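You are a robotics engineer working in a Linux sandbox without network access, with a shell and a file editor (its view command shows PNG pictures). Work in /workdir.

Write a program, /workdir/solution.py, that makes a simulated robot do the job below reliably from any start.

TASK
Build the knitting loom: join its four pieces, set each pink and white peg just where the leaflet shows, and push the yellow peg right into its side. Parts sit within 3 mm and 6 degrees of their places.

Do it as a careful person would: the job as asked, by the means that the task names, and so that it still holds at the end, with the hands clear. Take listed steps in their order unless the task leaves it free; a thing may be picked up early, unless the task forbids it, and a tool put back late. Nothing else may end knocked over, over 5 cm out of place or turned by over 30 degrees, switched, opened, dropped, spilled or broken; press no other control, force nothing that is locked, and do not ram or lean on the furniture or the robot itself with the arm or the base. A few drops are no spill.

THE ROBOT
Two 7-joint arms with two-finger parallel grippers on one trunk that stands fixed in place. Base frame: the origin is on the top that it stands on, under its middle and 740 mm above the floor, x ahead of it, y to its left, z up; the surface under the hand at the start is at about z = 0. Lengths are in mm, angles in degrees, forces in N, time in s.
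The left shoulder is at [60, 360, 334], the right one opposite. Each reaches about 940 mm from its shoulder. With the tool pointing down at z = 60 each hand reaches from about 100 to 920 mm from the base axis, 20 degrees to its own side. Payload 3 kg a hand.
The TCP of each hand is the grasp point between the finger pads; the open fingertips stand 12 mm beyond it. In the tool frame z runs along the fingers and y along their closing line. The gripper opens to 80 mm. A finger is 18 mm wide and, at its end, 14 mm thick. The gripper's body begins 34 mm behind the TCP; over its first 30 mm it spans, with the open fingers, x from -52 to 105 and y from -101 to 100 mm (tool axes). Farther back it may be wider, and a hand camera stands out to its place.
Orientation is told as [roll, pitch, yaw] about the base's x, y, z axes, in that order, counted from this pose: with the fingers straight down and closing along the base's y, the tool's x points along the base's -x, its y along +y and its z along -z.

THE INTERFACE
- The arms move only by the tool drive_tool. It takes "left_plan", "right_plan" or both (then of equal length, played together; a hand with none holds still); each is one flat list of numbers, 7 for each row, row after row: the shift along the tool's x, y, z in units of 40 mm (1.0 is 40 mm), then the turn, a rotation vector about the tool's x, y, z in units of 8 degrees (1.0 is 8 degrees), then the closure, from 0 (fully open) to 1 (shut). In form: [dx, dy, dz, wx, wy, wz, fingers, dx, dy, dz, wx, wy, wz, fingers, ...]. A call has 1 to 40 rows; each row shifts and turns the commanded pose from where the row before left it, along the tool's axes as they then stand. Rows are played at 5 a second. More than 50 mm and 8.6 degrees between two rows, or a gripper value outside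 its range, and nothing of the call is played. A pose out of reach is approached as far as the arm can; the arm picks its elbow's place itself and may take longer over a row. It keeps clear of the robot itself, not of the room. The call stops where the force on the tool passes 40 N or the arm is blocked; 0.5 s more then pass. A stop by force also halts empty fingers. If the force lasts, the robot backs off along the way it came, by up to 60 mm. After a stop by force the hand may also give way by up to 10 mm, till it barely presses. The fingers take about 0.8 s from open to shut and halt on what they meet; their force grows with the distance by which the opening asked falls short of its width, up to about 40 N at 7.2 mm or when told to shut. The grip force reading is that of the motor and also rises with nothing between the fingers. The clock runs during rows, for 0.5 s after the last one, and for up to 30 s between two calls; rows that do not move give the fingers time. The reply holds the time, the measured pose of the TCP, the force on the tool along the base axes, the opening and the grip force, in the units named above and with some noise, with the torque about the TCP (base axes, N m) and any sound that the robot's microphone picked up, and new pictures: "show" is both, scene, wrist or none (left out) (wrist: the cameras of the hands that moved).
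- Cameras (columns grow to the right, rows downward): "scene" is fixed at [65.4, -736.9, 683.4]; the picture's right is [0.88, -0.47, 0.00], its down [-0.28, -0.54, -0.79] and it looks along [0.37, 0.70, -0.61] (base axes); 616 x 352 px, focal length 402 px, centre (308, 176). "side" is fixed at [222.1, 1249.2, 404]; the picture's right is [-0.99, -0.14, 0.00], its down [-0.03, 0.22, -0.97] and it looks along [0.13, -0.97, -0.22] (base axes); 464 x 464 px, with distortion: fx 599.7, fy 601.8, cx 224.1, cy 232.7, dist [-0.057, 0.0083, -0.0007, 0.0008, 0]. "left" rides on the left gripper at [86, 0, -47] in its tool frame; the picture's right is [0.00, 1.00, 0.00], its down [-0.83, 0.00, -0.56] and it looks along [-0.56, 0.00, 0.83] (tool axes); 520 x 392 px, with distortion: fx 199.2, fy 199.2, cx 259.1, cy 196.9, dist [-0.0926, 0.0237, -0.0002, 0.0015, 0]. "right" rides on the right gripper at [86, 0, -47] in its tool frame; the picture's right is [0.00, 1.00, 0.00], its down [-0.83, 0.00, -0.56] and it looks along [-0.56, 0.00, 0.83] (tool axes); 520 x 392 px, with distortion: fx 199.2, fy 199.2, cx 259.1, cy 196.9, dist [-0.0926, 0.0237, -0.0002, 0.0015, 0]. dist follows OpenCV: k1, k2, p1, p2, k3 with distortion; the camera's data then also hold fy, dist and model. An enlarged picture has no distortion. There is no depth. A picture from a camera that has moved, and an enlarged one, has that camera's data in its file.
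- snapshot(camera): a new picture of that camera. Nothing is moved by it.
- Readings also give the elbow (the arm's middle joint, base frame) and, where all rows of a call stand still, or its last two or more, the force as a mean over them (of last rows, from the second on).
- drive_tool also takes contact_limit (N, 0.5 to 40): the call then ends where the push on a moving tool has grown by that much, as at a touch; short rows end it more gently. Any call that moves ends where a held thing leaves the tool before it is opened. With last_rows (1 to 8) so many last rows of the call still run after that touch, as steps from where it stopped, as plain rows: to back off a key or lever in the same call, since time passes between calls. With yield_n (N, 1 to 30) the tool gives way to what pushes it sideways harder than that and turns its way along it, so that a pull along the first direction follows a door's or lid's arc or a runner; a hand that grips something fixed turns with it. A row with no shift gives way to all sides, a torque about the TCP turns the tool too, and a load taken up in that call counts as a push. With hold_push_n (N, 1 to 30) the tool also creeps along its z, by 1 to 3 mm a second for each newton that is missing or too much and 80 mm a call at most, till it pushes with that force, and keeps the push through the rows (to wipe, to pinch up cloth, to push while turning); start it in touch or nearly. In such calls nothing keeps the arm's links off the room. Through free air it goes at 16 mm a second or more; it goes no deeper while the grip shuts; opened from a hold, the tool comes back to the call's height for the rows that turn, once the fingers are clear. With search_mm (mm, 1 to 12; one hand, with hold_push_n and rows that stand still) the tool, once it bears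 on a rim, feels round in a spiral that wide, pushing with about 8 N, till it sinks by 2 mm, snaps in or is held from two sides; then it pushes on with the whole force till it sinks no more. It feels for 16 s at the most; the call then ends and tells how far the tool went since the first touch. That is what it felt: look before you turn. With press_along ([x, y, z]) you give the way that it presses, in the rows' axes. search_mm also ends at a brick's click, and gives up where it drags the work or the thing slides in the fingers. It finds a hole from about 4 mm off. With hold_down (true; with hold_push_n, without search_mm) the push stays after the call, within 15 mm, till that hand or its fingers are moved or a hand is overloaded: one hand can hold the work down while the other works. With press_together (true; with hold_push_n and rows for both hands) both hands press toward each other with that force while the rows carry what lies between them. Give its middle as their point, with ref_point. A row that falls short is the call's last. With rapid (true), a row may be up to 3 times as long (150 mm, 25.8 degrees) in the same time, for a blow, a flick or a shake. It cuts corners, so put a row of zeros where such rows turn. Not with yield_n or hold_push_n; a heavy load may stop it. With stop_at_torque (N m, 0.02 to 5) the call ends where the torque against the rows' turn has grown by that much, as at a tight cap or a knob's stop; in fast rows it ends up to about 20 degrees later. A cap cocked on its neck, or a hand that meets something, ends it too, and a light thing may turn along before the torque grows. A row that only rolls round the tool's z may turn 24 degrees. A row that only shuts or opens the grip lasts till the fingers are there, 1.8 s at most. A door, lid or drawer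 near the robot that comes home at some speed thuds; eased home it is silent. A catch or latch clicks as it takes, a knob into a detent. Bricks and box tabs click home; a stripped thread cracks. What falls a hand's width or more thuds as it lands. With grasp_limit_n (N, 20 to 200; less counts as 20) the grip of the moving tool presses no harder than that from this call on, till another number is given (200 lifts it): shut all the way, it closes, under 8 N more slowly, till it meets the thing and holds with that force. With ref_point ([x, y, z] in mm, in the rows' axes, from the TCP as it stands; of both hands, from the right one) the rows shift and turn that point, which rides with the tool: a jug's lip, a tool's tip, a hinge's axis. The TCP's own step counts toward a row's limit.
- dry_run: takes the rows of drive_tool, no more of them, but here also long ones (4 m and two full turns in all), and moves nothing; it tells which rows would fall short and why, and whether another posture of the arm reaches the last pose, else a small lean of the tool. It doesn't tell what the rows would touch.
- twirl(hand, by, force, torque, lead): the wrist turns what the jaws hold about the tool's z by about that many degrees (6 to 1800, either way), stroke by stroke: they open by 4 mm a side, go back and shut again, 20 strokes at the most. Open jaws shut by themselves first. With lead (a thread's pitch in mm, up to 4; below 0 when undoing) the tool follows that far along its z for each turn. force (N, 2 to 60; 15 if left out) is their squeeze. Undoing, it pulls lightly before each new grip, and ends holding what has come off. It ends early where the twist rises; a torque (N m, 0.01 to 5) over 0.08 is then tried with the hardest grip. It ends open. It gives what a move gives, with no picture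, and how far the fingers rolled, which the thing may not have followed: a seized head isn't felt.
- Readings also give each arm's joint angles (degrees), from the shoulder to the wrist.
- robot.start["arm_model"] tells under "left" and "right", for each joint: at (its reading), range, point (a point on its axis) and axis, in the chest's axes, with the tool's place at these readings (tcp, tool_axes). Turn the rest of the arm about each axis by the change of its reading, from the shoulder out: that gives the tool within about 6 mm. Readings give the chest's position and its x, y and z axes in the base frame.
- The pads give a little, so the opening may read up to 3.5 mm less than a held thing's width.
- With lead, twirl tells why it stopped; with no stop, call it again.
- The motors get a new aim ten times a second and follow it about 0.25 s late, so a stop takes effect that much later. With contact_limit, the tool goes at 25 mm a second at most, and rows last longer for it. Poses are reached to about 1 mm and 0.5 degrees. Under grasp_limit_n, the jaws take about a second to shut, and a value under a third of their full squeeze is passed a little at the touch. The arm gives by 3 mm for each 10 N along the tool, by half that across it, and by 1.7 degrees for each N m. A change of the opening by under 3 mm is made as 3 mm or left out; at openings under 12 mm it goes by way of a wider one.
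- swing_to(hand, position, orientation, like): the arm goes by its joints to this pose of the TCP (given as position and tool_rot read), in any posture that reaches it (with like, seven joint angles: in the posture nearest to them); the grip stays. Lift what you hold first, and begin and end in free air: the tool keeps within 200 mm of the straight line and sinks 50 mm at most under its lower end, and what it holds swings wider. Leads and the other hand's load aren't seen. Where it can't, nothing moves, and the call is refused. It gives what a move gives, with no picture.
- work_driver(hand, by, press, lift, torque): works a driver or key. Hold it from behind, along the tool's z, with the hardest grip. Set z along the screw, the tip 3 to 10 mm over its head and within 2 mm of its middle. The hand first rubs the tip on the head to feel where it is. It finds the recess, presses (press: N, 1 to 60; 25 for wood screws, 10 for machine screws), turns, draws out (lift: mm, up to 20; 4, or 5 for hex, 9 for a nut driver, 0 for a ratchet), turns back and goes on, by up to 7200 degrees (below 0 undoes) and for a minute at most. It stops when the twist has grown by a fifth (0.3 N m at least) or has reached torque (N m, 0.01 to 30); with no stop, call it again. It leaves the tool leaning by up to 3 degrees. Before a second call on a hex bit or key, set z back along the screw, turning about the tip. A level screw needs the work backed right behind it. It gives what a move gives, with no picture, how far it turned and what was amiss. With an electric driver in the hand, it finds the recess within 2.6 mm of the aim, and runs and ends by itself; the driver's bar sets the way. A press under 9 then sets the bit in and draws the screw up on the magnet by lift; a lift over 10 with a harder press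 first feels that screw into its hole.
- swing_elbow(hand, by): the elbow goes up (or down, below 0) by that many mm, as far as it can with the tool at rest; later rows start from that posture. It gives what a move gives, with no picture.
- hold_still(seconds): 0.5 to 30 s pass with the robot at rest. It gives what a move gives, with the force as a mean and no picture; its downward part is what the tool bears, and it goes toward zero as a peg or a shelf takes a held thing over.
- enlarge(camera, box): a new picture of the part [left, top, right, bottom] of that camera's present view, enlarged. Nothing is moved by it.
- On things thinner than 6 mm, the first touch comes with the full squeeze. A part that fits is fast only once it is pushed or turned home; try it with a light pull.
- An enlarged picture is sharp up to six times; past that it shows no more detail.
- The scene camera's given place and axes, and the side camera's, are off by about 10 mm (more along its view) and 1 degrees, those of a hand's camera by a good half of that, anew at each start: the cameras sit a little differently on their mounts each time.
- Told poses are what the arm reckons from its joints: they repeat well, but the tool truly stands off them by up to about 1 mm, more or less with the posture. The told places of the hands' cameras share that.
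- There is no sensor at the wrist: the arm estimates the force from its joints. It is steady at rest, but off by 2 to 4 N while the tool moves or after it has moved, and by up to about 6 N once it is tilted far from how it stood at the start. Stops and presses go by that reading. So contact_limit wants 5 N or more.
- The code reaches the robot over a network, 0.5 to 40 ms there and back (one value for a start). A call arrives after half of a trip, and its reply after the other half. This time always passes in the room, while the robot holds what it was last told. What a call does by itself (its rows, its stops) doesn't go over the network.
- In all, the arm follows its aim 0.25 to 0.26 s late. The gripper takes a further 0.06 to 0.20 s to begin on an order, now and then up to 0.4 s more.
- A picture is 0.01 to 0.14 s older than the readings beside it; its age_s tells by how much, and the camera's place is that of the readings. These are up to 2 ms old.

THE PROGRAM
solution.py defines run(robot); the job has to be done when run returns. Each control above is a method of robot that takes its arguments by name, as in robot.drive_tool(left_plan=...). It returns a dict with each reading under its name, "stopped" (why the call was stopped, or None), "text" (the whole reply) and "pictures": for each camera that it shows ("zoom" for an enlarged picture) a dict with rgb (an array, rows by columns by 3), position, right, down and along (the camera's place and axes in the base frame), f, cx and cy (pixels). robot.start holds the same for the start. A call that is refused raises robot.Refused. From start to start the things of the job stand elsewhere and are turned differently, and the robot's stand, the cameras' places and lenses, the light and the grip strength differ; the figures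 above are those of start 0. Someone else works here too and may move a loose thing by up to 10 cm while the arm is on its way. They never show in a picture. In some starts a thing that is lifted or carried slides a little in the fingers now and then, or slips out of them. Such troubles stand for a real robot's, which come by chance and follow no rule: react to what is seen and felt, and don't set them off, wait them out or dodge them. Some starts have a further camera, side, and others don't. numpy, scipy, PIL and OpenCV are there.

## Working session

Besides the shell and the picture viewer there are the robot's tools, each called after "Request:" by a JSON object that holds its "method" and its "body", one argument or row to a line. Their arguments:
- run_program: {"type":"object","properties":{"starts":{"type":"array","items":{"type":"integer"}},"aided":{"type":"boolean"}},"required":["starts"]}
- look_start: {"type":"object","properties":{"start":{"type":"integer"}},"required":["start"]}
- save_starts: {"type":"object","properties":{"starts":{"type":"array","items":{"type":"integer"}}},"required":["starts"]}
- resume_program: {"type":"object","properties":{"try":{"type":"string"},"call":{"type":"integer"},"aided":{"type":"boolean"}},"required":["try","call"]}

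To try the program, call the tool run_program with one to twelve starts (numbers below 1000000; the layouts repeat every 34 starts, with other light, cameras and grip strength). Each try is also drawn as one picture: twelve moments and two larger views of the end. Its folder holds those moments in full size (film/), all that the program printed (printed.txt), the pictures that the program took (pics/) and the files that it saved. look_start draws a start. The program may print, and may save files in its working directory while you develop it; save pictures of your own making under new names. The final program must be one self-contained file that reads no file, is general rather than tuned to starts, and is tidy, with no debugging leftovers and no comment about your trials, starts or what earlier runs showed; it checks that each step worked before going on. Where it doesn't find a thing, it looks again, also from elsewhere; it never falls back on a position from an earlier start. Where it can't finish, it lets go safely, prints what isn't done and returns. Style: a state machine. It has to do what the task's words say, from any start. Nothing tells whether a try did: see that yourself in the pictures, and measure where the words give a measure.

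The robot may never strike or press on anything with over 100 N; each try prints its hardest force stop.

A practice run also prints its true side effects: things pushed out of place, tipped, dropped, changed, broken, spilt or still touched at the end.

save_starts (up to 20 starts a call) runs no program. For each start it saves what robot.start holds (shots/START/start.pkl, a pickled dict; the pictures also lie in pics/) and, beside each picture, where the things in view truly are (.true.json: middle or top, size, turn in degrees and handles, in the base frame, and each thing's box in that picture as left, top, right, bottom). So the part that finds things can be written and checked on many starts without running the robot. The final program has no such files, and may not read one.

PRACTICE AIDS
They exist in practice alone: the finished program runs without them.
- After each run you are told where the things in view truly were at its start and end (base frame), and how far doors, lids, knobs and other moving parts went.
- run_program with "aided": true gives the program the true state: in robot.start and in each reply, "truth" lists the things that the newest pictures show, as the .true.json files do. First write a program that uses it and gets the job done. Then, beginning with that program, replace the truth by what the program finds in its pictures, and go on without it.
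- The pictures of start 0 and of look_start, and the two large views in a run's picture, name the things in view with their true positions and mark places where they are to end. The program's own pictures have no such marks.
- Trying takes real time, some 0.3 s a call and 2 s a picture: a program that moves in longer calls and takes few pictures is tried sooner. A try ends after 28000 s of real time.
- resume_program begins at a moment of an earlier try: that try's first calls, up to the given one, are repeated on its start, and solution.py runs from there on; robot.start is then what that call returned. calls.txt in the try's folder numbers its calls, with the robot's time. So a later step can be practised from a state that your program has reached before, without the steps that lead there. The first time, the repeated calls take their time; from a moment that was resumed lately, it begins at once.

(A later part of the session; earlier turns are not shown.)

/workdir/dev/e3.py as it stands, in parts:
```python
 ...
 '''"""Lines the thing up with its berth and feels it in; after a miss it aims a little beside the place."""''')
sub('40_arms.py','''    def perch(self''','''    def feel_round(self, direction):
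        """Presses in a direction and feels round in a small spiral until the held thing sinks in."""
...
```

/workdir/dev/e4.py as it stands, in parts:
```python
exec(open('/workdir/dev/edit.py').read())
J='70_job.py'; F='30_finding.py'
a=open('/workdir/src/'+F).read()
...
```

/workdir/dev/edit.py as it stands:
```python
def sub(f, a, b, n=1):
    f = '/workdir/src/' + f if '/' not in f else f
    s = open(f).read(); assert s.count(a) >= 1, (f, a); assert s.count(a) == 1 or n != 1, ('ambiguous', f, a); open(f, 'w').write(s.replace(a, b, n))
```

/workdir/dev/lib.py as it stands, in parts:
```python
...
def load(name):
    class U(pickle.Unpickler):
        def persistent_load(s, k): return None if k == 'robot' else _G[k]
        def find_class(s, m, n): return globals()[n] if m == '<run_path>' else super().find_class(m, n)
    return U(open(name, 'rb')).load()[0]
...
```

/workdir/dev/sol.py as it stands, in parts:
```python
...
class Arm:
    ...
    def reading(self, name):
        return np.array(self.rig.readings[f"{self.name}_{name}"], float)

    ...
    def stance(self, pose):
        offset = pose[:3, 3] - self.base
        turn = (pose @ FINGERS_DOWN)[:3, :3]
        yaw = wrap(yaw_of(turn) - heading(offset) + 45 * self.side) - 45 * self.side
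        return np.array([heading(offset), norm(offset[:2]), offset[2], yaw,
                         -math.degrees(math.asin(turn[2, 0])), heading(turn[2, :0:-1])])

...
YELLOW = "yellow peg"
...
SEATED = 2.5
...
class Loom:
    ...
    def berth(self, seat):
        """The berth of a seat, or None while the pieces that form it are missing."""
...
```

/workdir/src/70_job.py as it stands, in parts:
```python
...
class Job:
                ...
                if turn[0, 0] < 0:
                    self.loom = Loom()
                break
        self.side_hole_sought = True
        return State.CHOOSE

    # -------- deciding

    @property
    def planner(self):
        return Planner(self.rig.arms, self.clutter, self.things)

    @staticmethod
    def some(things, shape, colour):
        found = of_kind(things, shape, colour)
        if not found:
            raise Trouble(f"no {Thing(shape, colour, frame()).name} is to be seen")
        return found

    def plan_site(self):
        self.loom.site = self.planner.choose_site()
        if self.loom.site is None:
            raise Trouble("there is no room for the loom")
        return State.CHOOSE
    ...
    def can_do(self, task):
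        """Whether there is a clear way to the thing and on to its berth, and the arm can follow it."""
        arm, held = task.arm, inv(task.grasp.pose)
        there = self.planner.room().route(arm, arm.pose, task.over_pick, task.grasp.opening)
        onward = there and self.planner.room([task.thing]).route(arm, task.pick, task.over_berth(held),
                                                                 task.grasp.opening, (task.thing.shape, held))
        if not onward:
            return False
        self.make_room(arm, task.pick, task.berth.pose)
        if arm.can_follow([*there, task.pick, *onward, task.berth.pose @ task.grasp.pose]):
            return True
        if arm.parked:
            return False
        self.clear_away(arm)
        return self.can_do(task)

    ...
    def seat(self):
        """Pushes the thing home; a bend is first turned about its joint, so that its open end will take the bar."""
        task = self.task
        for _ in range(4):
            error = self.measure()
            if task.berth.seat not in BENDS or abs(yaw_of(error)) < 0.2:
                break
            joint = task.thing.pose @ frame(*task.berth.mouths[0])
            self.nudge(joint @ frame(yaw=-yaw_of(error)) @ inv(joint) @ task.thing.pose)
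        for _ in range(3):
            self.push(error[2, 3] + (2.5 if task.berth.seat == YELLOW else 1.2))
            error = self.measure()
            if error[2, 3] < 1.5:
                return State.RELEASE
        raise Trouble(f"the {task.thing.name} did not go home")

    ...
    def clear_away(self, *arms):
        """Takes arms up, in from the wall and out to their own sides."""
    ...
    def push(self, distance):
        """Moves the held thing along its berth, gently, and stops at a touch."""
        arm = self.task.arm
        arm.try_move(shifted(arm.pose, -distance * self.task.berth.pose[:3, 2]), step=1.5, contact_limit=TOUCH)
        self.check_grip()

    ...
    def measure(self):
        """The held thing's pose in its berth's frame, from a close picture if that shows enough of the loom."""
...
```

```bash
cd /workdir && cat > dev/g4.py <<'E'
exec(open('/workdir/dev/lib.py').read())
for run,lo,hi in (('059_start184',560,660),):
  for f in sorted(glob.glob(f'/workdir/runs/{run}/st*_[cr][ahe]*.pkl')):
    c=int(f.split('/st')[-1][:4])
    if lo<=c<=hi:
        j=load(f); a=j.rig.arms[0]
        print(f.split('/')[-1],a.stance(a.pose).round(),a.reading('joint angles').round(),a.reading('elbow').round())
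f=glob.glob('/workdir/runs/051_start134/st*_recover.pkl')
for x in sorted(f):
    j=load(x); a=j.task.arm
    if 'out of reach' in j.rig.readings['text']: print(x,a.name,a.stance(a.pose).round(),a.reading('joint angles').round(),a.reading('elbow').round(), j.rig.readings['text'].split('out of reach')[1][:150])
# statistics of joint 3 at the start of carries
import collections
J=[]
for f in glob.glob('/workdir/runs/05[789]*/st*_choose.pkl'):
    j=load(f)
    for a in j.rig.arms:
        if not a.parked: J.append([*a.reading('joint angles'),a.reading('elbow')[2]])
J=np.array(J); print(len(J)); print(np.percentile(np.abs(J[:,2]),[50,75,90,95,99,100]), np.percentile(J[:,7],[0,1,5,10,50]))
E
python3 dev/g4.py
```

```text
st0570_choose.pkl [ 62. 549. 110. -17.  15.  -0.] [ 23.  33.  40. 115. -20.  56.  29.] [ 248. -224.  564.]
st0578_carry.pkl [-33. 333.  16.  92.  48.  -0.] [-28.  24.  11. 149. -73.  54.  -7.] [ 247. -440.  589.]
st0586_choose.pkl [-56. 467. 109.  25. -39.  -0.] [ -55.   11.    1.  143.  127.   18. -147.] [ 143. -476.  628.]
st0594_carry.pkl [-55. 475.  33.  25.  -0.   0.] [-38.  25. -13. 140.  20.  17. -40.] [ 210. -504.  586.]
st0610_choose.pkl [ 62. 741. 118. 102.   0.   0.] [ 44.  52.  25.  76. -24.  58. -91.] [ 248. -129.  469.]
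st0619_carry.pkl [-64. 276.  16.  63.  30.   0.] [-27.  18. -27. 161. -37.  27. -17.] [ 191. -469.  612.]
st0627_choose.pkl [-77. 390.  87. 137.  30.   0.] [ -36.    9.  -42.  154. -103.   14.  -36.] [ 117. -470.  636.]
st0635_carry.pkl [-77. 393.  16. -42.  48.   1.] [-56.  40. -31. 123.  44.  76.  -1.] [ 169. -597.  531.]
st0643_choose.pkl [-77. 380. 109.  47. -39.  -0.] [   6.  -44.  -96.  167.   40.  -12. -110.] [-156. -463.  556.]
st0651_carry.pkl [-76. 386.  34.  31.  15.  -0.] [  54.  -28. -135.  145.  -49.   39.    7.] [  -9. -555.  587.]
st0653_recover.pkl [ 66. 476. 118. -38.  15.   0.] [164. -91. -91. 127. -77.  92.  82.] [ 386. -370.  327.]
569
[ 39.5   52.4  103.26 119.76 134.43 139.4 ] [413.   439.65 468.34 492.66 600.9 ]
```

```bash
cd /workdir && python3 - <<'E'
exec(open('dev/edit.py').read())
sub('40_arms.py', '''    @property
    def other(self):
''', '''    @property
    def twisted(self):
        """Whether the upper arm has rolled so far round that a long swing may run the first joint into its stop."""
        return abs(self.reading("joint angles")[2]) > 90

    @property
    def other(self):
''')
sub('70_job.py', '''        arm, held = task.arm, inv(task.grasp.pose)
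        there =''', '''        arm, held = task.arm, inv(task.grasp.pose)
        if arm.twisted:
            self.clear_away(arm)
        there =''')
sub('70_job.py', '''        for _ in range(3):
            self.push(error[2, 3] + (2.5 if task.berth.seat == YELLOW else 1.2))
            error = self.measure()
            if error[2, 3] < 1.5:
''', '''        for tolerance in (1.5, 1.5, SEATED):
            self.push(error[2, 3] + (2.5 if task.berth.seat == YELLOW else 1.2))
            error = self.measure()
            if error[2, 3] < tolerance:
''')
E
bash dev/build.sh dev/tail.py; for r in 181 182 185 186 187 188; do python3 dev/sum.py 059_start$r | grep -E "==|!!|ee|ok [2-9]|ok 1\.[7-9]|e$" | cut -c1-120; done; python3 dev/y3.py 059_start18{1,2,3,4,5,6,7,8}
```

```text
== 059_start181
 247 pink peg 3 l c0.6 L-1/-0 e
   !! ! 264 drive_tool stopped in row 1 (left hand): it sank and bears again, or is held from two sides; the comm  [ ok 
== 059_start182
 522 white peg 6 r c0.8 L-0/0 e
   !! ! 541 drive_tool stopped in row 1 (right hand): it sank and bears again, or is held from two sides; the com  [ ok 
== 059_start185
 104 left bend l c0.2 L-0/-0 e ok 1.7
 522 yellow peg l c3.9 L1/0 eeee ok 1.21
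== 059_start186
== 059_start187
   !! FETCH call 60 TROUBLE the left hand did not arrive: stopped in row 4 (left hand): the force on the tool changed by
== 059_start188
059_start181 0.99 [ 0.12 -0.1   0.27] eye [-198.   76.   82.]
059_start182 1.0 [ 0.22 -0.07  0.27] eye [-194.   75.   84.]
059_start183 1.0 [-0.63 -0.76  0.96] eye [-194.   81.   88.]
059_start184 1.0 [ 0.18 -0.84  0.26] eye [-202.   73.   88.]
059_start185 1.0 [0.16 0.   0.19] eye [-193.   70.   85.]
059_start186 1.0 [ 0.05 -1.17  0.48] eye [-195.   75.   82.]
059_start187 1.0 [ 0.12 -0.19  0.15] eye [-203.   80.   86.]
059_start188 0.98 [ 0.41 -0.44  0.47] eye [-207.   78.   92.]
```

Request:
{"method": "run_program", "body": {
  "starts": [189,191,192,193,195,196,198,199]
}}

```text
start 189: the program ran to its end; ended at 798 s after 641 calls; force stops 0; side effects: none; picture: runs/060_start189/film.png
truly, at the start (base frame, mm): knitting loom bar middle [277.0, 78.0, 11.0], turned -103.0 degrees; knitting loom bar middle [268.0, -60.0, 11.0], turned 169.0 degrees; knitting loom bend middle [240.0, 235.0, 11.0], turned 139.0 degrees; knitting loom bend middle [401.0, 92.0, 11.0], turned 64.0 degrees; loom peg middle [286.0, 468.0, 26.0], turned 69.0 degrees; loom peg middle [269.0, 368.0, 36.0], turned -90.0 degrees; loom peg middle [313.0, 412.0, 36.0], turned -90.0 degrees; loom peg middle [313.0, 368.0, 36.0], turned -90.0 degrees; loom peg middle [357.0, 412.0, 36.0], turned -90.0 degrees; loom peg middle [357.0, 294.0, 26.0], turned -129.0 degrees; loom peg middle [552.0, 389.0, 26.0], turned -137.0 degrees; loom peg middle [311.0, -128.0, 26.0], turned 51.0 degrees; loom peg middle [153.0, -222.0, 26.0], turned -165.0 degrees; loom peg middle [313.0, -208.0, 36.0],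 turned -90.0 degrees; loom peg middle [401.0, -297.0, 26.0], turned -88.0 degrees; loom peg middle [357.0, -208.0, 36.0], turned -90.0 degrees
truly, at the end (base frame, mm): knitting loom bar middle [301.0, 117.0, 11.0], turned -103.0 degrees; knitting loom bar middle [398.0, 93.0, 11.0], turned 77.0 degrees; knitting loom bend middle [328.0, 18.0, 11.0], turned -104.0 degrees; knitting loom bend middle [370.0, 192.0, 11.0], turned 77.0 degrees; loom peg middle [310.0, 154.0, 34.0], turned -81.0 degrees; loom peg middle [292.0, 80.0, 34.0], turned -136.0 degrees; loom peg middle [354.0, 210.0, 34.0], turned -87.0 degrees; loom peg middle [398.0, 93.0, 34.0], turned -70.0 degrees; loom peg middle [307.0, 9.0, 34.0], turned 153.0 degrees; loom peg middle [376.0, 19.0, 34.0], turned -140.0 degrees; loom peg middle [412.0, 169.0, 34.0], turned -166.0 degrees; loom peg middle [389.0, 56.0, 34.0], turned 65.0 degrees; loom peg middle [322.0, 190.0, 34.0], turned 174.0 degrees; loom peg middle [344.0, 0.0, 34.0], turned 22.0 degrees; loom peg middle [301.0, 117.0, 34.0], turned -72.0 degrees; loom peg middle [287.0, 42.0, 34.0], turned -27.0 degrees
call 145 FETCH: the teal bend is not where it was
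The loom is built.
tasks 22 setbacks 1 calls 641 clock 797.8 real 1145

start 191: the program ran to its end; ended at 810 s after 603 calls; force stops 0; side effects: none; picture: runs/060_start191/film.png
truly, at the start (base frame, mm): knitting loom bar middle [278.0, -436.0, 11.0], turned -21.0 degrees; knitting loom bar middle [384.0, -346.0, 11.0], turned 5.0 degrees; knitting loom bend middle [229.0, -266.0, 11.0], turned -37.0 degrees; knitting loom bend middle [134.0, -540.0, 11.0], turned -8.0 degrees; loom peg middle [149.0, -34.0, 26.0], turned 158.0 degrees; loom peg middle [206.0, -133.0, 36.0], turned -79.0 degrees; loom peg middle [172.0, 30.0, 26.0], turned -80.0 degrees; loom peg middle [249.0, -124.0, 36.0], turned -79.0 degrees; loom peg middle [292.0, -116.0, 36.0], turned -79.0 degrees; loom peg middle [259.0, 17.0, 26.0], turned -136.0 degrees; loom peg middle [220.0, -688.0, 36.0], turned -103.0 degrees; loom peg middle [32.0, -660.0, 26.0], turned 151.0 degrees; loom peg middle [263.0, -697.0, 36.0], turned -103.0 degrees; loom peg middle [253.0, -740.0, 36.0], turned -103.0 degrees; loom peg middle [306.0, -707.0, 36.0], turned -103.0 degrees; loom peg middle [296.0, -750.0, 36.0], turned -103.0 degrees
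truly, at the end (base frame, mm): knitting loom bar middle [415.0, 159.0, 11.0], turned 120.0 degrees; knitting loom bar middle [328.0, 109.0, 11.0], turned 120.0 degrees; knitting loom bend middle [417.0, 56.0, 11.0], turned -60.0 degrees; knitting loom bend middle [326.0, 211.0, 11.0], turned 120.0 degrees; loom peg middle [434.0, 126.0, 34.0], turned 155.0 degrees; loom peg middle [441.0, 54.0, 34.0], turned -27.0 degrees; loom peg middle [371.0, 45.0, 34.0], turned -32.0 degrees; loom peg middle [293.0, 177.0, 34.0], turned -15.0 degrees; loom peg middle [396.0, 191.0, 34.0], turned -42.0 degrees; loom peg middle [336.0, 233.0, 34.0], turned -50.0 degrees; loom peg middle [328.0, 109.0, 34.0], turned -138.0 degrees; loom peg middle [347.0, 76.0, 34.0], turned 26.0 degrees; loom peg middle [303.0, 214.0, 34.0], turned -117.0 degrees; loom peg middle [450.0, 91.0, 34.0], turned 60.0 degrees; loom peg middle [408.0, 35.0, 34.0], turned -38.0 degrees; loom peg middle [309.0, 142.0, 34.0], turned 18.0 degrees
The loom is built.
tasks 21 setbacks 0 calls 603 clock 810.3 real 1137

start 192: the program ran to its end; ended at 844 s after 630 calls; force stops 0; side effects: none; picture: runs/060_start192/film.png
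truly, at the start (base frame, mm): knitting loom bar middle [278.0, -88.0, 11.0], turned -147.0 degrees; knitting loom bar middle [125.0, -3.0, 11.0], turned 105.0 degrees; knitting loom bend middle [75.0, 182.0, 11.0], turned -122.0 degrees; knitting loom bend middle [367.0, 83.0, 11.0], turned 68.0 degrees; loom peg middle [227.0, 292.0, 26.0], turned -132.0 degrees; loom peg middle [303.0, 238.0, 36.0], turned -66.0 degrees; loom peg middle [326.0, 296.0, 36.0], turned -66.0 degrees; loom peg middle [343.0, 255.0, 36.0], turned -66.0 degrees; loom peg middle [366.0, 313.0, 36.0], turned -66.0 degrees; loom peg middle [384.0, 273.0, 36.0], turned -66.0 degrees; loom peg middle [407.0, 331.0, 36.0], turned -66.0 degrees; loom peg middle [173.0, -243.0, 6.0], turned 86.0 degrees; loom peg middle [101.0, -213.0, 26.0], turned 139.0 degrees; loom peg middle [263.0, -258.0, 36.0], turned -90.0 degrees; loom peg middle [161.0, -232.0, 26.0], turned 8.0 degrees; loom peg middle [179.0, -142.0, 26.0], turned 106.0 degrees
truly, at the end (base frame, mm): knitting loom bar middle [360.0, 560.0, 11.0], turned -91.0 degrees; knitting loom bar middle [459.0, 557.0, 11.0], turned 89.0 degrees; knitting loom bend middle [407.0, 469.0, 11.0], turned -92.0 degrees; knitting loom bend middle [411.0, 648.0, 11.0], turned 89.0 degrees; loom peg middle [459.0, 557.0, 34.0], turned 138.0 degrees; loom peg middle [393.0, 662.0, 34.0], turned -18.0 degrees; loom peg middle [457.0, 634.0, 34.0], turned -76.0 degrees; loom peg middle [361.0, 598.0, 34.0], turned -15.0 degrees; loom peg middle [454.0, 480.0, 34.0], turned -36.0 degrees; loom peg middle [359.0, 522.0, 34.0], turned -49.0 degrees; loom peg middle [388.0, 456.0, 34.0], turned -58.0 degrees; loom peg middle [361.0, 484.0, 34.0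], turned 175.0 degrees; loom peg middle [458.0, 519.0, 34.0], turned -148.0 degrees; loom peg middle [426.0, 454.0, 34.0], turned 65.0 degrees; loom peg middle [460.0, 595.0, 34.0], turned 175.0 degrees; loom peg middle [360.0, 560.0, 34.0], turned -102.0 degrees
The loom is built.
tasks 23 setbacks 0 calls 630 clock 844.4 real 1280

start 193: the program ran to its end; ended at 767 s after 563 calls; force stops 0; side effects: none; picture: runs/060_start193/film.png
truly, at the start (base frame, mm): knitting loom bar middle [75.0, -697.0, 11.0], turned -103.0 degrees; knitting loom bar middle [336.0, -477.0, 11.0], turned -68.0 degrees; knitting loom bend middle [87.0, -513.0, 11.0], turned 51.0 degrees; knitting loom bend middle [317.0, -348.0, 11.0], turned 90.0 degrees; loom peg middle [181.0, -130.0, 26.0], turned 112.0 degrees; loom peg middle [121.0, -224.0, 36.0], turned -102.0 degrees; loom peg middle [173.0, -190.0, 36.0], turned -102.0 degrees; loom peg middle [164.0, -233.0, 36.0], turned -102.0 degrees; loom peg middle [216.0, -199.0, 36.0], turned -102.0 degrees; loom peg middle [316.0, -178.0, 26.0], turned -154.0 degrees; loom peg middle [259.0, -208.0, 36.0], turned -102.0 degrees; loom peg middle [191.0, -556.0, 26.0], turned -137.0 degrees; loom peg middle [147.0, -753.0, 26.0], turned -85.0 degrees; loom peg middle [274.0, -690.0, 26.0], turned 12.0 degrees; loom peg middle [287.0, -828.0, 36.0], turned -104.0 degrees; loom peg middle [340.0, -796.0, 36.0], turned -104.0 degrees
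truly, at the end (base frame, mm): knitting loom bar middle [299.0, 51.0, 11.0], turned -76.0 degrees; knitting loom bar middle [396.0, 75.0, 11.0], turned 104.0 degrees; knitting loom bend middle [325.0, 150.0, 11.0], turned 104.0 degrees; knitting loom bend middle [370.0, -24.0, 11.0], turned -76.0 degrees; loom peg middle [411.0, 0.0, 34.0], turned 142.0 degrees; loom peg middle [303.0, 158.0, 34.0], turned -133.0 degrees; loom peg middle [308.0, 14.0, 34.0], turned -87.0 degrees; loom peg middle [354.0, -42.0, 34.0], turned -42.0 degrees; loom peg middle [290.0, 87.0, 34.0], turned -116.0 degrees; loom peg middle [373.0, 148.0, 34.0], turned -110.0 degrees; loom peg middle [396.0, 75.0, 34.0], turned -114.0 degrees; loom peg middle [340.0, 168.0, 34.0], turned 72.0 degrees; loom peg middle [405.0, 38.0, 34.0], turned 39.0 degrees; loom peg middle [386.0, 112.0, 34.0], turned 115.0 degrees; loom peg middle [299.0, 50.0, 34.0], turned 6.0 degrees; loom peg middle [321.0, -23.0, 34.0], turned 26.0 degrees
The loom is built.
tasks 20 setbacks 0 calls 563 clock 766.6 real 1149

start 195: the program ran to its end; ended at 785 s after 586 calls; force stops 0; side effects: none; picture: runs/060_start195/film.png
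truly, at the start (base frame, mm): knitting loom bar middle [304.0, -353.0, 11.0], turned -127.0 degrees; knitting loom bar middle [415.0, -310.0, 11.0], turned -65.0 degrees; knitting loom bend middle [334.0, -120.0, 11.0], turned -106.0 degrees; knitting loom bend middle [426.0, -745.0, 11.0], turned -72.0 degrees; loom peg middle [114.0, -82.0, 26.0], turned -151.0 degrees; loom peg middle [313.0, 12.0, 36.0], turned -90.0 degrees; loom peg middle [313.0, -32.0, 36.0], turned -90.0 degrees; loom peg middle [357.0, 12.0, 36.0], turned -90.0 degrees; loom peg middle [357.0, -32.0, 36.0], turned -90.0 degrees; loom peg middle [401.0, 12.0, 36.0], turned -90.0 degrees; loom peg middle [152.0, -593.0, 6.0], turned -76.0 degrees; loom peg middle [152.0, -719.0, 26.0], turned -125.0 degrees; loom peg middle [246.0, -586.0, 36.0], turned -79.0 degrees; loom peg middle [243.0, -682.0, 6.0], turned 5.0 degrees; loom peg middle [289.0, -578.0, 36.0], turned -79.0 degrees; loom peg middle [297.0, -621.0, 36.0], turned -79.0 degrees
truly, at the end (base frame, mm): knitting loom bar middle [389.0, 176.0, 11.0], turned -44.0 degrees; knitting loom bar middle [460.0, 247.0, 11.0], turned -44.0 degrees; knitting loom bend middle [488.0, 148.0, 11.0], turned -45.0 degrees; knitting loom bend middle [360.0, 274.0, 11.0], turned 136.0 degrees; loom peg middle [460.0, 247.0, 34.0], turned -163.0 degrees; loom peg middle [337.0, 270.0, 34.0], turned 174.0 degrees; loom peg middle [484.0, 125.0, 34.0], turned -60.0 degrees; loom peg middle [402.0, 298.0, 34.0], turned -87.0 degrees; loom peg middle [416.0, 150.0, 34.0], turned -100.0 degrees; loom peg middle [512.0, 190.0, 34.0], turned -46.0 degrees; loom peg middle [363.0, 203.0, 34.0], turned -74.0 degrees; loom peg middle [364.0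, 298.0, 34.0], turned 143.0 degrees; loom peg middle [389.0, 176.0, 34.0], turned 11.0 degrees; loom peg middle [433.0, 274.0, 34.0], turned 101.0 degrees; loom peg middle [446.0, 125.0, 34.0], turned -147.0 degrees; loom peg middle [487.0, 220.0, 34.0], turned 30.0 degrees
The loom is built.
tasks 21 setbacks 0 calls 586 clock 785.3 real 1088

start 196: the program ran to its end; ended at 416 s after 331 calls; force stops 0; side effects: none; picture: runs/060_start196/film.png
truly, at the start (base frame, mm): knitting loom bar middle [271.0, -750.0, 11.0], turned 56.0 degrees; knitting loom bar middle [315.0, -383.0, 11.0], turned 47.0 degrees; knitting loom bend middle [531.0, -156.0, 11.0], turned -75.0 degrees; knitting loom bend middle [177.0, -550.0, 11.0], turned 57.0 degrees; loom peg middle [122.0, -128.0, 26.0], turned 141.0 degrees; loom peg middle [225.0, -275.0, 36.0], turned -77.0 degrees; loom peg middle [258.0, -222.0, 36.0], turned -77.0 degrees; loom peg middle [267.0, -265.0, 36.0], turned -77.0 degrees; loom peg middle [300.0, -212.0, 36.0], turned -77.0 degrees; loom peg middle [310.0, -255.0, 36.0], turned -77.0 degrees; loom peg middle [343.0, -202.0, 36.0], turned -77.0 degrees; loom peg middle [326.0, -824.0, 6.0], turned -91.0 degrees; loom peg middle [190.0, -850.0, 26.0], turned -101.0 degrees; loom peg middle [416.0, -808.0, 36.0], turned -78.0 degrees; loom peg middle [425.0, -851.0, 36.0], turned -78.0 degrees; loom peg middle [459.0, -799.0, 36.0], turned -78.0 degrees
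truly, at the end (base frame, mm): knitting loom bar middle [351.0, 3.0, 11.0], turned -30.0 degrees; knitting loom bar middle [315.0, -383.0, 11.0], turned 47.0 degrees; knitting loom bend middle [418.0, -138.0, 32.0], turned -110.0 degrees; knitting loom bend middle [177.0, -550.0, 11.0], turned 57.0 degrees; loom peg middle [122.0, -128.0, 26.0], turned 141.0 degrees; loom peg middle [225.0, -275.0, 36.0], turned -77.0 degrees; loom peg middle [258.0, -222.0, 36.0], turned -77.0 degrees; loom peg middle [267.0, -265.0, 36.0], turned -77.0 degrees; loom peg middle [300.0, -212.0, 36.0], turned -77.0 degrees; loom peg middle [310.0, -255.0, 36.0], turned -77.0 degrees; loom peg middle [343.0, -202.0, 36.0], turned -77.0 degrees; loom peg middle [326.0, -824.0, 6.0], turned -91.0 degrees; loom peg middle [190.0, -850.0, 26.0], turned -101.0 degrees; loom peg middle [416.0, -808.0, 36.0], turned -78.0 degrees; loom peg middle [425.0, -851.0, 36.0], turned -78.0 degrees; loom peg middle [459.0, -799.0, 36.0], turned -78.0 degrees
call 114 CARRY: the right hand did not arrive: stopped in row 4 (right hand): the held thing left the tool; the commanded pose is now the measured one
call 194 FETCH: the teal bend is not where it was
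call 258 CARRY: the teal bend is not seen in the hand
call 324 CARRY: the teal bend is not seen in the hand
Not done: right bend, left bend, teal bar, pink peg 1, white peg 1, pink peg 2, white peg 2, pink peg 3, white peg 3, pink peg 4, white peg 4, pink peg 5, white peg 5, pink peg 6, white peg 6, pink peg 7, white peg 7, yellow peg
tasks 5 setbacks 4 calls 331 clock 416.1 real 653

start 198: the program ran to its end; ended at 729 s after 571 calls; force stops 0; side effects: none; picture: runs/060_start198/film.png
truly, at the start (base frame, mm): knitting loom bar middle [200.0, -104.0, 11.0], turned -38.0 degrees; knitting loom bar middle [409.0, 114.0, 11.0], turned -166.0 degrees; knitting loom bend middle [240.0, 85.0, 11.0], turned -69.0 degrees; knitting loom bend middle [391.0, -21.0, 11.0], turned 168.0 degrees; loom peg middle [249.0, 331.0, 26.0], turned -86.0 degrees; loom peg middle [226.0, 225.0, 36.0], turned -101.0 degrees; loom peg middle [278.0, 259.0, 36.0], turned -101.0 degrees; loom peg middle [269.0, 216.0, 36.0], turned -101.0 degrees; loom peg middle [321.0, 251.0, 36.0], turned -101.0 degrees; loom peg middle [312.0, 207.0, 36.0], turned -101.0 degrees; loom peg middle [364.0, 242.0, 36.0], turned -101.0 degrees; loom peg middle [302.0, -335.0, 36.0], turned -105.0 degrees; loom peg middle [148.0, -254.0, 26.0], turned -144.0 degrees; loom peg middle [212.0, -304.0, 26.0], turned -39.0 degrees; loom peg middle [333.0, -389.0, 36.0], turned -105.0 degrees; loom peg middle [354.0, -259.0, 26.0], turned -118.0 degrees
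truly, at the end (base frame, mm): knitting loom bar middle [376.0, 542.0, 11.0], turned -73.0 degrees; knitting loom bar middle [472.0, 569.0, 11.0], turned 107.0 degrees; knitting loom bend middle [398.0, 642.0, 11.0], turned 107.0 degrees; knitting loom bend middle [449.0, 469.0, 11.0], turned -74.0 degrees; loom peg middle [387.0, 505.0, 34.0], turned -100.0 degrees; loom peg middle [446.0, 642.0, 34.0], turned -27.0 degrees; loom peg middle [376.0, 649.0, 34.0], turned -146.0 degrees; loom peg middle [365.0, 578.0, 34.0], turned -26.0 degrees; loom peg middle [472.0, 569.0, 34.0], turned -44.0 degrees; loom peg middle [490.0, 495.0, 34.0], turned -74.0 degrees; loom peg middle [435.0, 451.0, 34.0], turned -63.0 degrees; loom peg middle [376.0, 542.0, 34.0], turned -33.0 degrees; loom peg middle [357.0, 616.0, 34.0], turned 64.0 degrees; loom peg middle [482.0, 533.0, 34.0], turned 55.0 degrees; loom peg middle [461.0, 606.0, 34.0], turned 87.0 degrees; loom peg middle [401.0, 470.0, 34.0], turned -53.0 degrees
The loom is built.
tasks 20 setbacks 0 calls 571 clock 729.3 real 1056

start 199: the program ran to its end; ended at 798 s after 601 calls; force stops 0; side effects: none; picture: runs/060_start199/film.png
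truly, at the start (base frame, mm): knitting loom bar middle [307.0, -403.0, 11.0], turned 4.0 degrees; knitting loom bar middle [219.0, -300.0, 11.0], turned 68.0 degrees; knitting loom bend middle [233.0, -142.0, 11.0], turned -137.0 degrees; knitting loom bend middle [379.0, -242.0, 11.0], turned -23.0 degrees; loom peg middle [203.0, -42.0, 26.0], turned -146.0 degrees; loom peg middle [280.0, -25.0, 36.0], turned -84.0 degrees; loom peg middle [319.0, 23.0, 36.0], turned -84.0 degrees; loom peg middle [324.0, -21.0, 36.0], turned -84.0 degrees; loom peg middle [363.0, 27.0, 36.0], turned -84.0 degrees; loom peg middle [367.0, -16.0, 36.0], turned -84.0 degrees; loom peg middle [407.0, 32.0, 36.0], turned -84.0 degrees; loom peg middle [162.0, -455.0, 26.0], turned 49.0 degrees; loom peg middle [211.0, -723.0, 6.0], turned -12.0 degrees; loom peg middle [446.0, -416.0, 26.0], turned -67.0 degrees; loom peg middle [266.0, -683.0, 36.0], turned -98.0 degrees; loom peg middle [379.0, -480.0, 26.0], turned -118.0 degrees
truly, at the end (base frame, mm): knitting loom bar middle [453.0, 247.0, 11.0], turned 136.0 degrees; knitting loom bar middle [384.0, 175.0, 11.0], turned 136.0 degrees; knitting loom bend middle [354.0, 274.0, 11.0], turned 136.0 degrees; knitting loom bend middle [483.0, 149.0, 11.0], turned -44.0 degrees; loom peg middle [384.0, 175.0, 34.0], turned -94.0 degrees; loom peg middle [506.0, 153.0, 34.0], turned -58.0 degrees; loom peg middle [358.0, 297.0, 34.0], turned -78.0 degrees; loom peg middle [481.0, 221.0, 34.0], turned -81.0 degrees; loom peg middle [331.0, 231.0, 34.0], turned -50.0 degrees; loom peg middle [426.0, 273.0, 34.0], turned -82.0 degrees; loom peg middle [442.0, 125.0, 34.0], turned -106.0 degrees; loom peg middle [331.0, 270.0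, 34.0], turned -69.0 degrees; loom peg middle [396.0, 297.0, 34.0], turned -123.0 degrees; loom peg middle [411.0, 149.0, 34.0], turned 13.0 degrees; loom peg middle [480.0, 126.0, 34.0], turned -23.0 degrees; loom peg middle [453.0, 247.0, 34.0], turned -35.0 degrees
The loom is built.
tasks 22 setbacks 0 calls 601 clock 797.8 real 1182
```

```bash
cd /workdir && python3 dev/sum.py 060 | head -120 && wc -l src/*.py
```

```text
== 060_start189

   found {'wood_f': 3, 'teal_f': 3, 'purple_f': 1, 'pink': 7, 'white': 7, 'yellow': 1} lying 0 seated 0 MB 382
   site [345. 105.] -105.0
  56 teal bend>spot r c1.5 L-0/-0 
  76 purple bar r c0.1 L-0/-0 
  99 left bend r c0.6 L-0/-0 e ok 0.63
 138 teal bend>spot r c2.9 L-0/-0 
   !! FETCH call 139 TROUBLE the teal bend is not where it was
   found {'wood_f': 3, 'teal_f': 3, 'purple_f': 1, 'pink': 7, 'white': 7, 'yellow': 1} lying 0 seated 2 MB 441
 199 teal bend>spot l c6.8 L40/40 
 219 right bend l c0.2 L-0/-0 e ok 0.96
 249 teal bar l c0.3 L-0/-0 (gap -0.16)e ok 0.47
 281 pink peg 6 l c0.3 L0/-0 e ok 0.51
 305 pink peg 4 l c1.9 L15/15 e ok 0.34
 328 pink peg 3 l c2.6 L15/15 e ok 0.59
 350 pink peg 1 l c3.9 L30/30 e ok 0.91
 371 pink peg 5 l c4.7 L29/30 e ok 0.66
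 392 pink peg 7 l c4.8 L30/30 e ok 1.09
 416 pink peg 2 l c6.5 L40/40 e ok 0.2
 439 white peg 1 l c0.3 L0/0 e ok 0.61
 460 white peg 4 l c0.3 L0/-0 e ok 0.76
 486 white peg 6 l c0.3 L0/-0 e ok 0.71
 507 white peg 5 l c0.6 L-0/-0 e ok 0.78
 528 white peg 2 l c0.7 L-0/0 e ok 0.58
 552 white peg 3 l c0.8 L0/0 e ok 0.41
 573 white peg 7 l c3.8 L-15/-15 e ok 1.05
 604 yellow peg l c4.3 L0/-0 e ok 1.11
INSPECT call 633 clock 780.4 real 1134
PARK call 639 clock 791.0 real 1142
== 060_start191

   found {'wood_f': 3, 'purple_f': 1, 'teal_f': 3, 'pink': 7, 'white': 7, 'yellow': 1} lying 0 seated 0 MB 383
   site [375. 135.] 120.0
  58 purple bar r c2.7 L30/30 
  82 left bend l c0.8 L-0/-0 e ok 0.82
 113 teal bend>spot r c5.6 L40/40 
 134 right bend r c0.5 L-0/-0 e ok 0.71
 159 teal bar r c0.5 L-0/-0 (gap -0.11)e ok 0.15
 194 pink peg 5 r c0.3 L0/-0 e ok 0.3
 219 pink peg 6 l c0.3 L0/0 e ok 0.19
 244 pink peg 1 l c0.4 L-0/-0 e ok 0.41
 274 pink peg 2 l c0.6 L0/-0 e ok 0.65
 295 pink peg 7 l c0.7 L0/-0 e ok 0.44
 324 pink peg 3 r c0.6 L-0/-0 e ok 0.34
 350 pink peg 4 r c2.5 L15/15 e ok 0.51
 378 white peg 5 r c0.6 L0/0 e ok 0.34
 401 white peg 1 r c0.6 L-0/0 e ok 0.45
 424 white peg 4 r c0.6 L0/-0 e ok 0.72
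 449 white peg 7 r c0.7 L0/-0 e ok 0.86
 473 white peg 6 r c0.7 L0/-0 e ok 0.7
 495 white peg 3 r c2.1 L14/15 e ok 1.37
 520 white peg>spot r c3.5 L30/30 
 537 white peg 2 r c0.5 L-0/0 e ok 1.13
 561 yellow peg r c4.1 L-0/-0 e ok 1.54
INSPECT call 591 clock 776.6 real 1111
PARK call 601 clock 803.7 real 1131
== 060_start192

   found {'wood_f': 3, 'purple_f': 1, 'teal_f': 3, 'pink': 7, 'white': 7, 'yellow': 1} lying 1 seated 0 MB 379
   site [405. 555.] -90.0
  56 purple bar l c1.5 L-0/-0 
  80 left bend l c0.2 L-0/-0 e ok 0.54
 104 teal bend>spot l c6.6 L40/40 
 123 right bend l c0.1 L-0/-0 e ok 0.59
 149 teal bar>spot l c3.8 L15/15 
 169 teal bar l c0.2 L-0/-0 (gap 0.95)e ok 0.91
 201 pink peg 3 l c0.6 L-0/-0 e ok 0.67
 227 pink peg 2 l c0.6 L-1/0 e ok 0.23
 252 pink peg 4 l c2.4 L15/15 e ok 0.38
 276 pink peg 1 l c2.5 L15/15 e ok 0.58
 305 pink peg 7 l c2.6 L15/15 e ok 1.07
 330 pink peg 6 l c3.0 L15/15 e ok 0.54
 354 pink peg 5 l c5.8 L40/40 e ok 0.24
 378 white peg 7 l c0.4 L0/-0 e ok 0.91
 405 white peg 1 l c0.4 L0/0 e ok 0.73
 429 white peg 6 l c0.4 L0/-0 e ok 0.35
 453 white peg 3 l c0.8 L-0/-0 e ok 0.84
 478 white peg 5 l c3.1 L-15/-15 e ok 0.33
 509 white peg 4 l c3.0 L-15/-15 e ok 0.64
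 536 white peg>spot l c7.8 L30/30 
   !! RELEASE call 549 rock
 555 white peg>spot r c2.9 L48/-40 
 573 white peg 2 l c1.3 L0/0 e ok 0.64
 597 yellow peg l c4.4 L0/-0 e ok 1.4
INSPECT call 622 clock 827.1 real 1270
PARK call 628 clock 836.8 real 1276
== 060_start193

   found {'wood_f': 3, 'purple_f': 1, 'teal_f': 3, 'pink': 7, 'white': 7, 'yellow': 1} lying 0 seated 0 MB 379
   site [345.  60.] -75.0
  56 purple bar r c0.5 L-0/-0 
  78 right bend l c0.5 L-0/-0 e ok 0.35
 109 teal bend>spot r c6.9 L40/40 
 131 left bend r c0.1 L-0/-0 e ok 0.71
 159 teal bar r c1.4 L15/15 (gap -0.35)e ok 0.2
 188 pink peg 4 l c0.3 L0/-0 e ok 0.33
 212 pink peg 6 l c0.3 L-0/0 e ok 0.37
 236 pink peg 5 l c0.7 L0/-0 e ok 0.65
 257 pink peg 1 l c0.7 L-0/0 e ok 0.91
 286 pink peg 2 l c0.6 L0/-0 e ok 0.11
 309 pink peg 3 l c3.3 L-15/-15 e ok 0.31
 331 pink peg 7 l c3.5 L-15/-15 e ok 0.73
 355 white peg 4 r c0.3 L-0/0 e ok 1.07
 382 white peg 5 r c0.3 L-0/-0 e ok 1.48
 408 white peg 3 r c0.8 L-0/-0 e ok 0.78
 434 white peg 1 r c0.7 L0/-1 e ok 0.13
 459 white peg 7 r c0.7 L0/-0 e ok 1.14
 481 white peg 2 r c0.7 L0/-0 e ok 0.88
 505 white peg 6 r c6.0 L30/30 e ok 1.28
 529 yellow peg r c3.9 L0/-0 e ok 1.36
INSPECT call 555 clock 747.9 real 1137
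PARK call 561 clock 757.9 real 1144
== 060_start195

   found {'wood_f': 3, 'teal_f': 3, 'purple_f': 1, 'pink': 7, 'white': 7, 'yellow': 1} lying 2 seated 0 MB 382
   site [420. 210.] -45.0
  56 purple bar l c0.5 L-0/-0 
  83 right bend l c0.6 L-0/-0 e ok 0.84
 121 left bend r c0.9 L-0/-0 e ok 0.87
   108 src/00_head.py
   281 src/10_shapes.py
   280 src/20_vision.py
   457 src/30_finding.py
   182 src/40_arms.py
    95 src/50_world.py
   149 src/55_loom.py
   362 src/60_planning.py
   638 src/70_job.py
  2552 totalException ignored on flushing sys.stdout:
BrokenPipeError: [Errno 32] Broken pipe
```

```bash
cd /workdir && ls; ls runs 2>/dev/null | tail -12; ls -d */060_start196* 2>/dev/null
```

```text
dev
pics
runs
shots
solution.py
src
start0
tr.py
059_start185
059_start186
059_start187
059_start188
060_start189
060_start191
060_start192
060_start193
060_start195
060_start196
060_start198
060_start199
runs/060_start196
```

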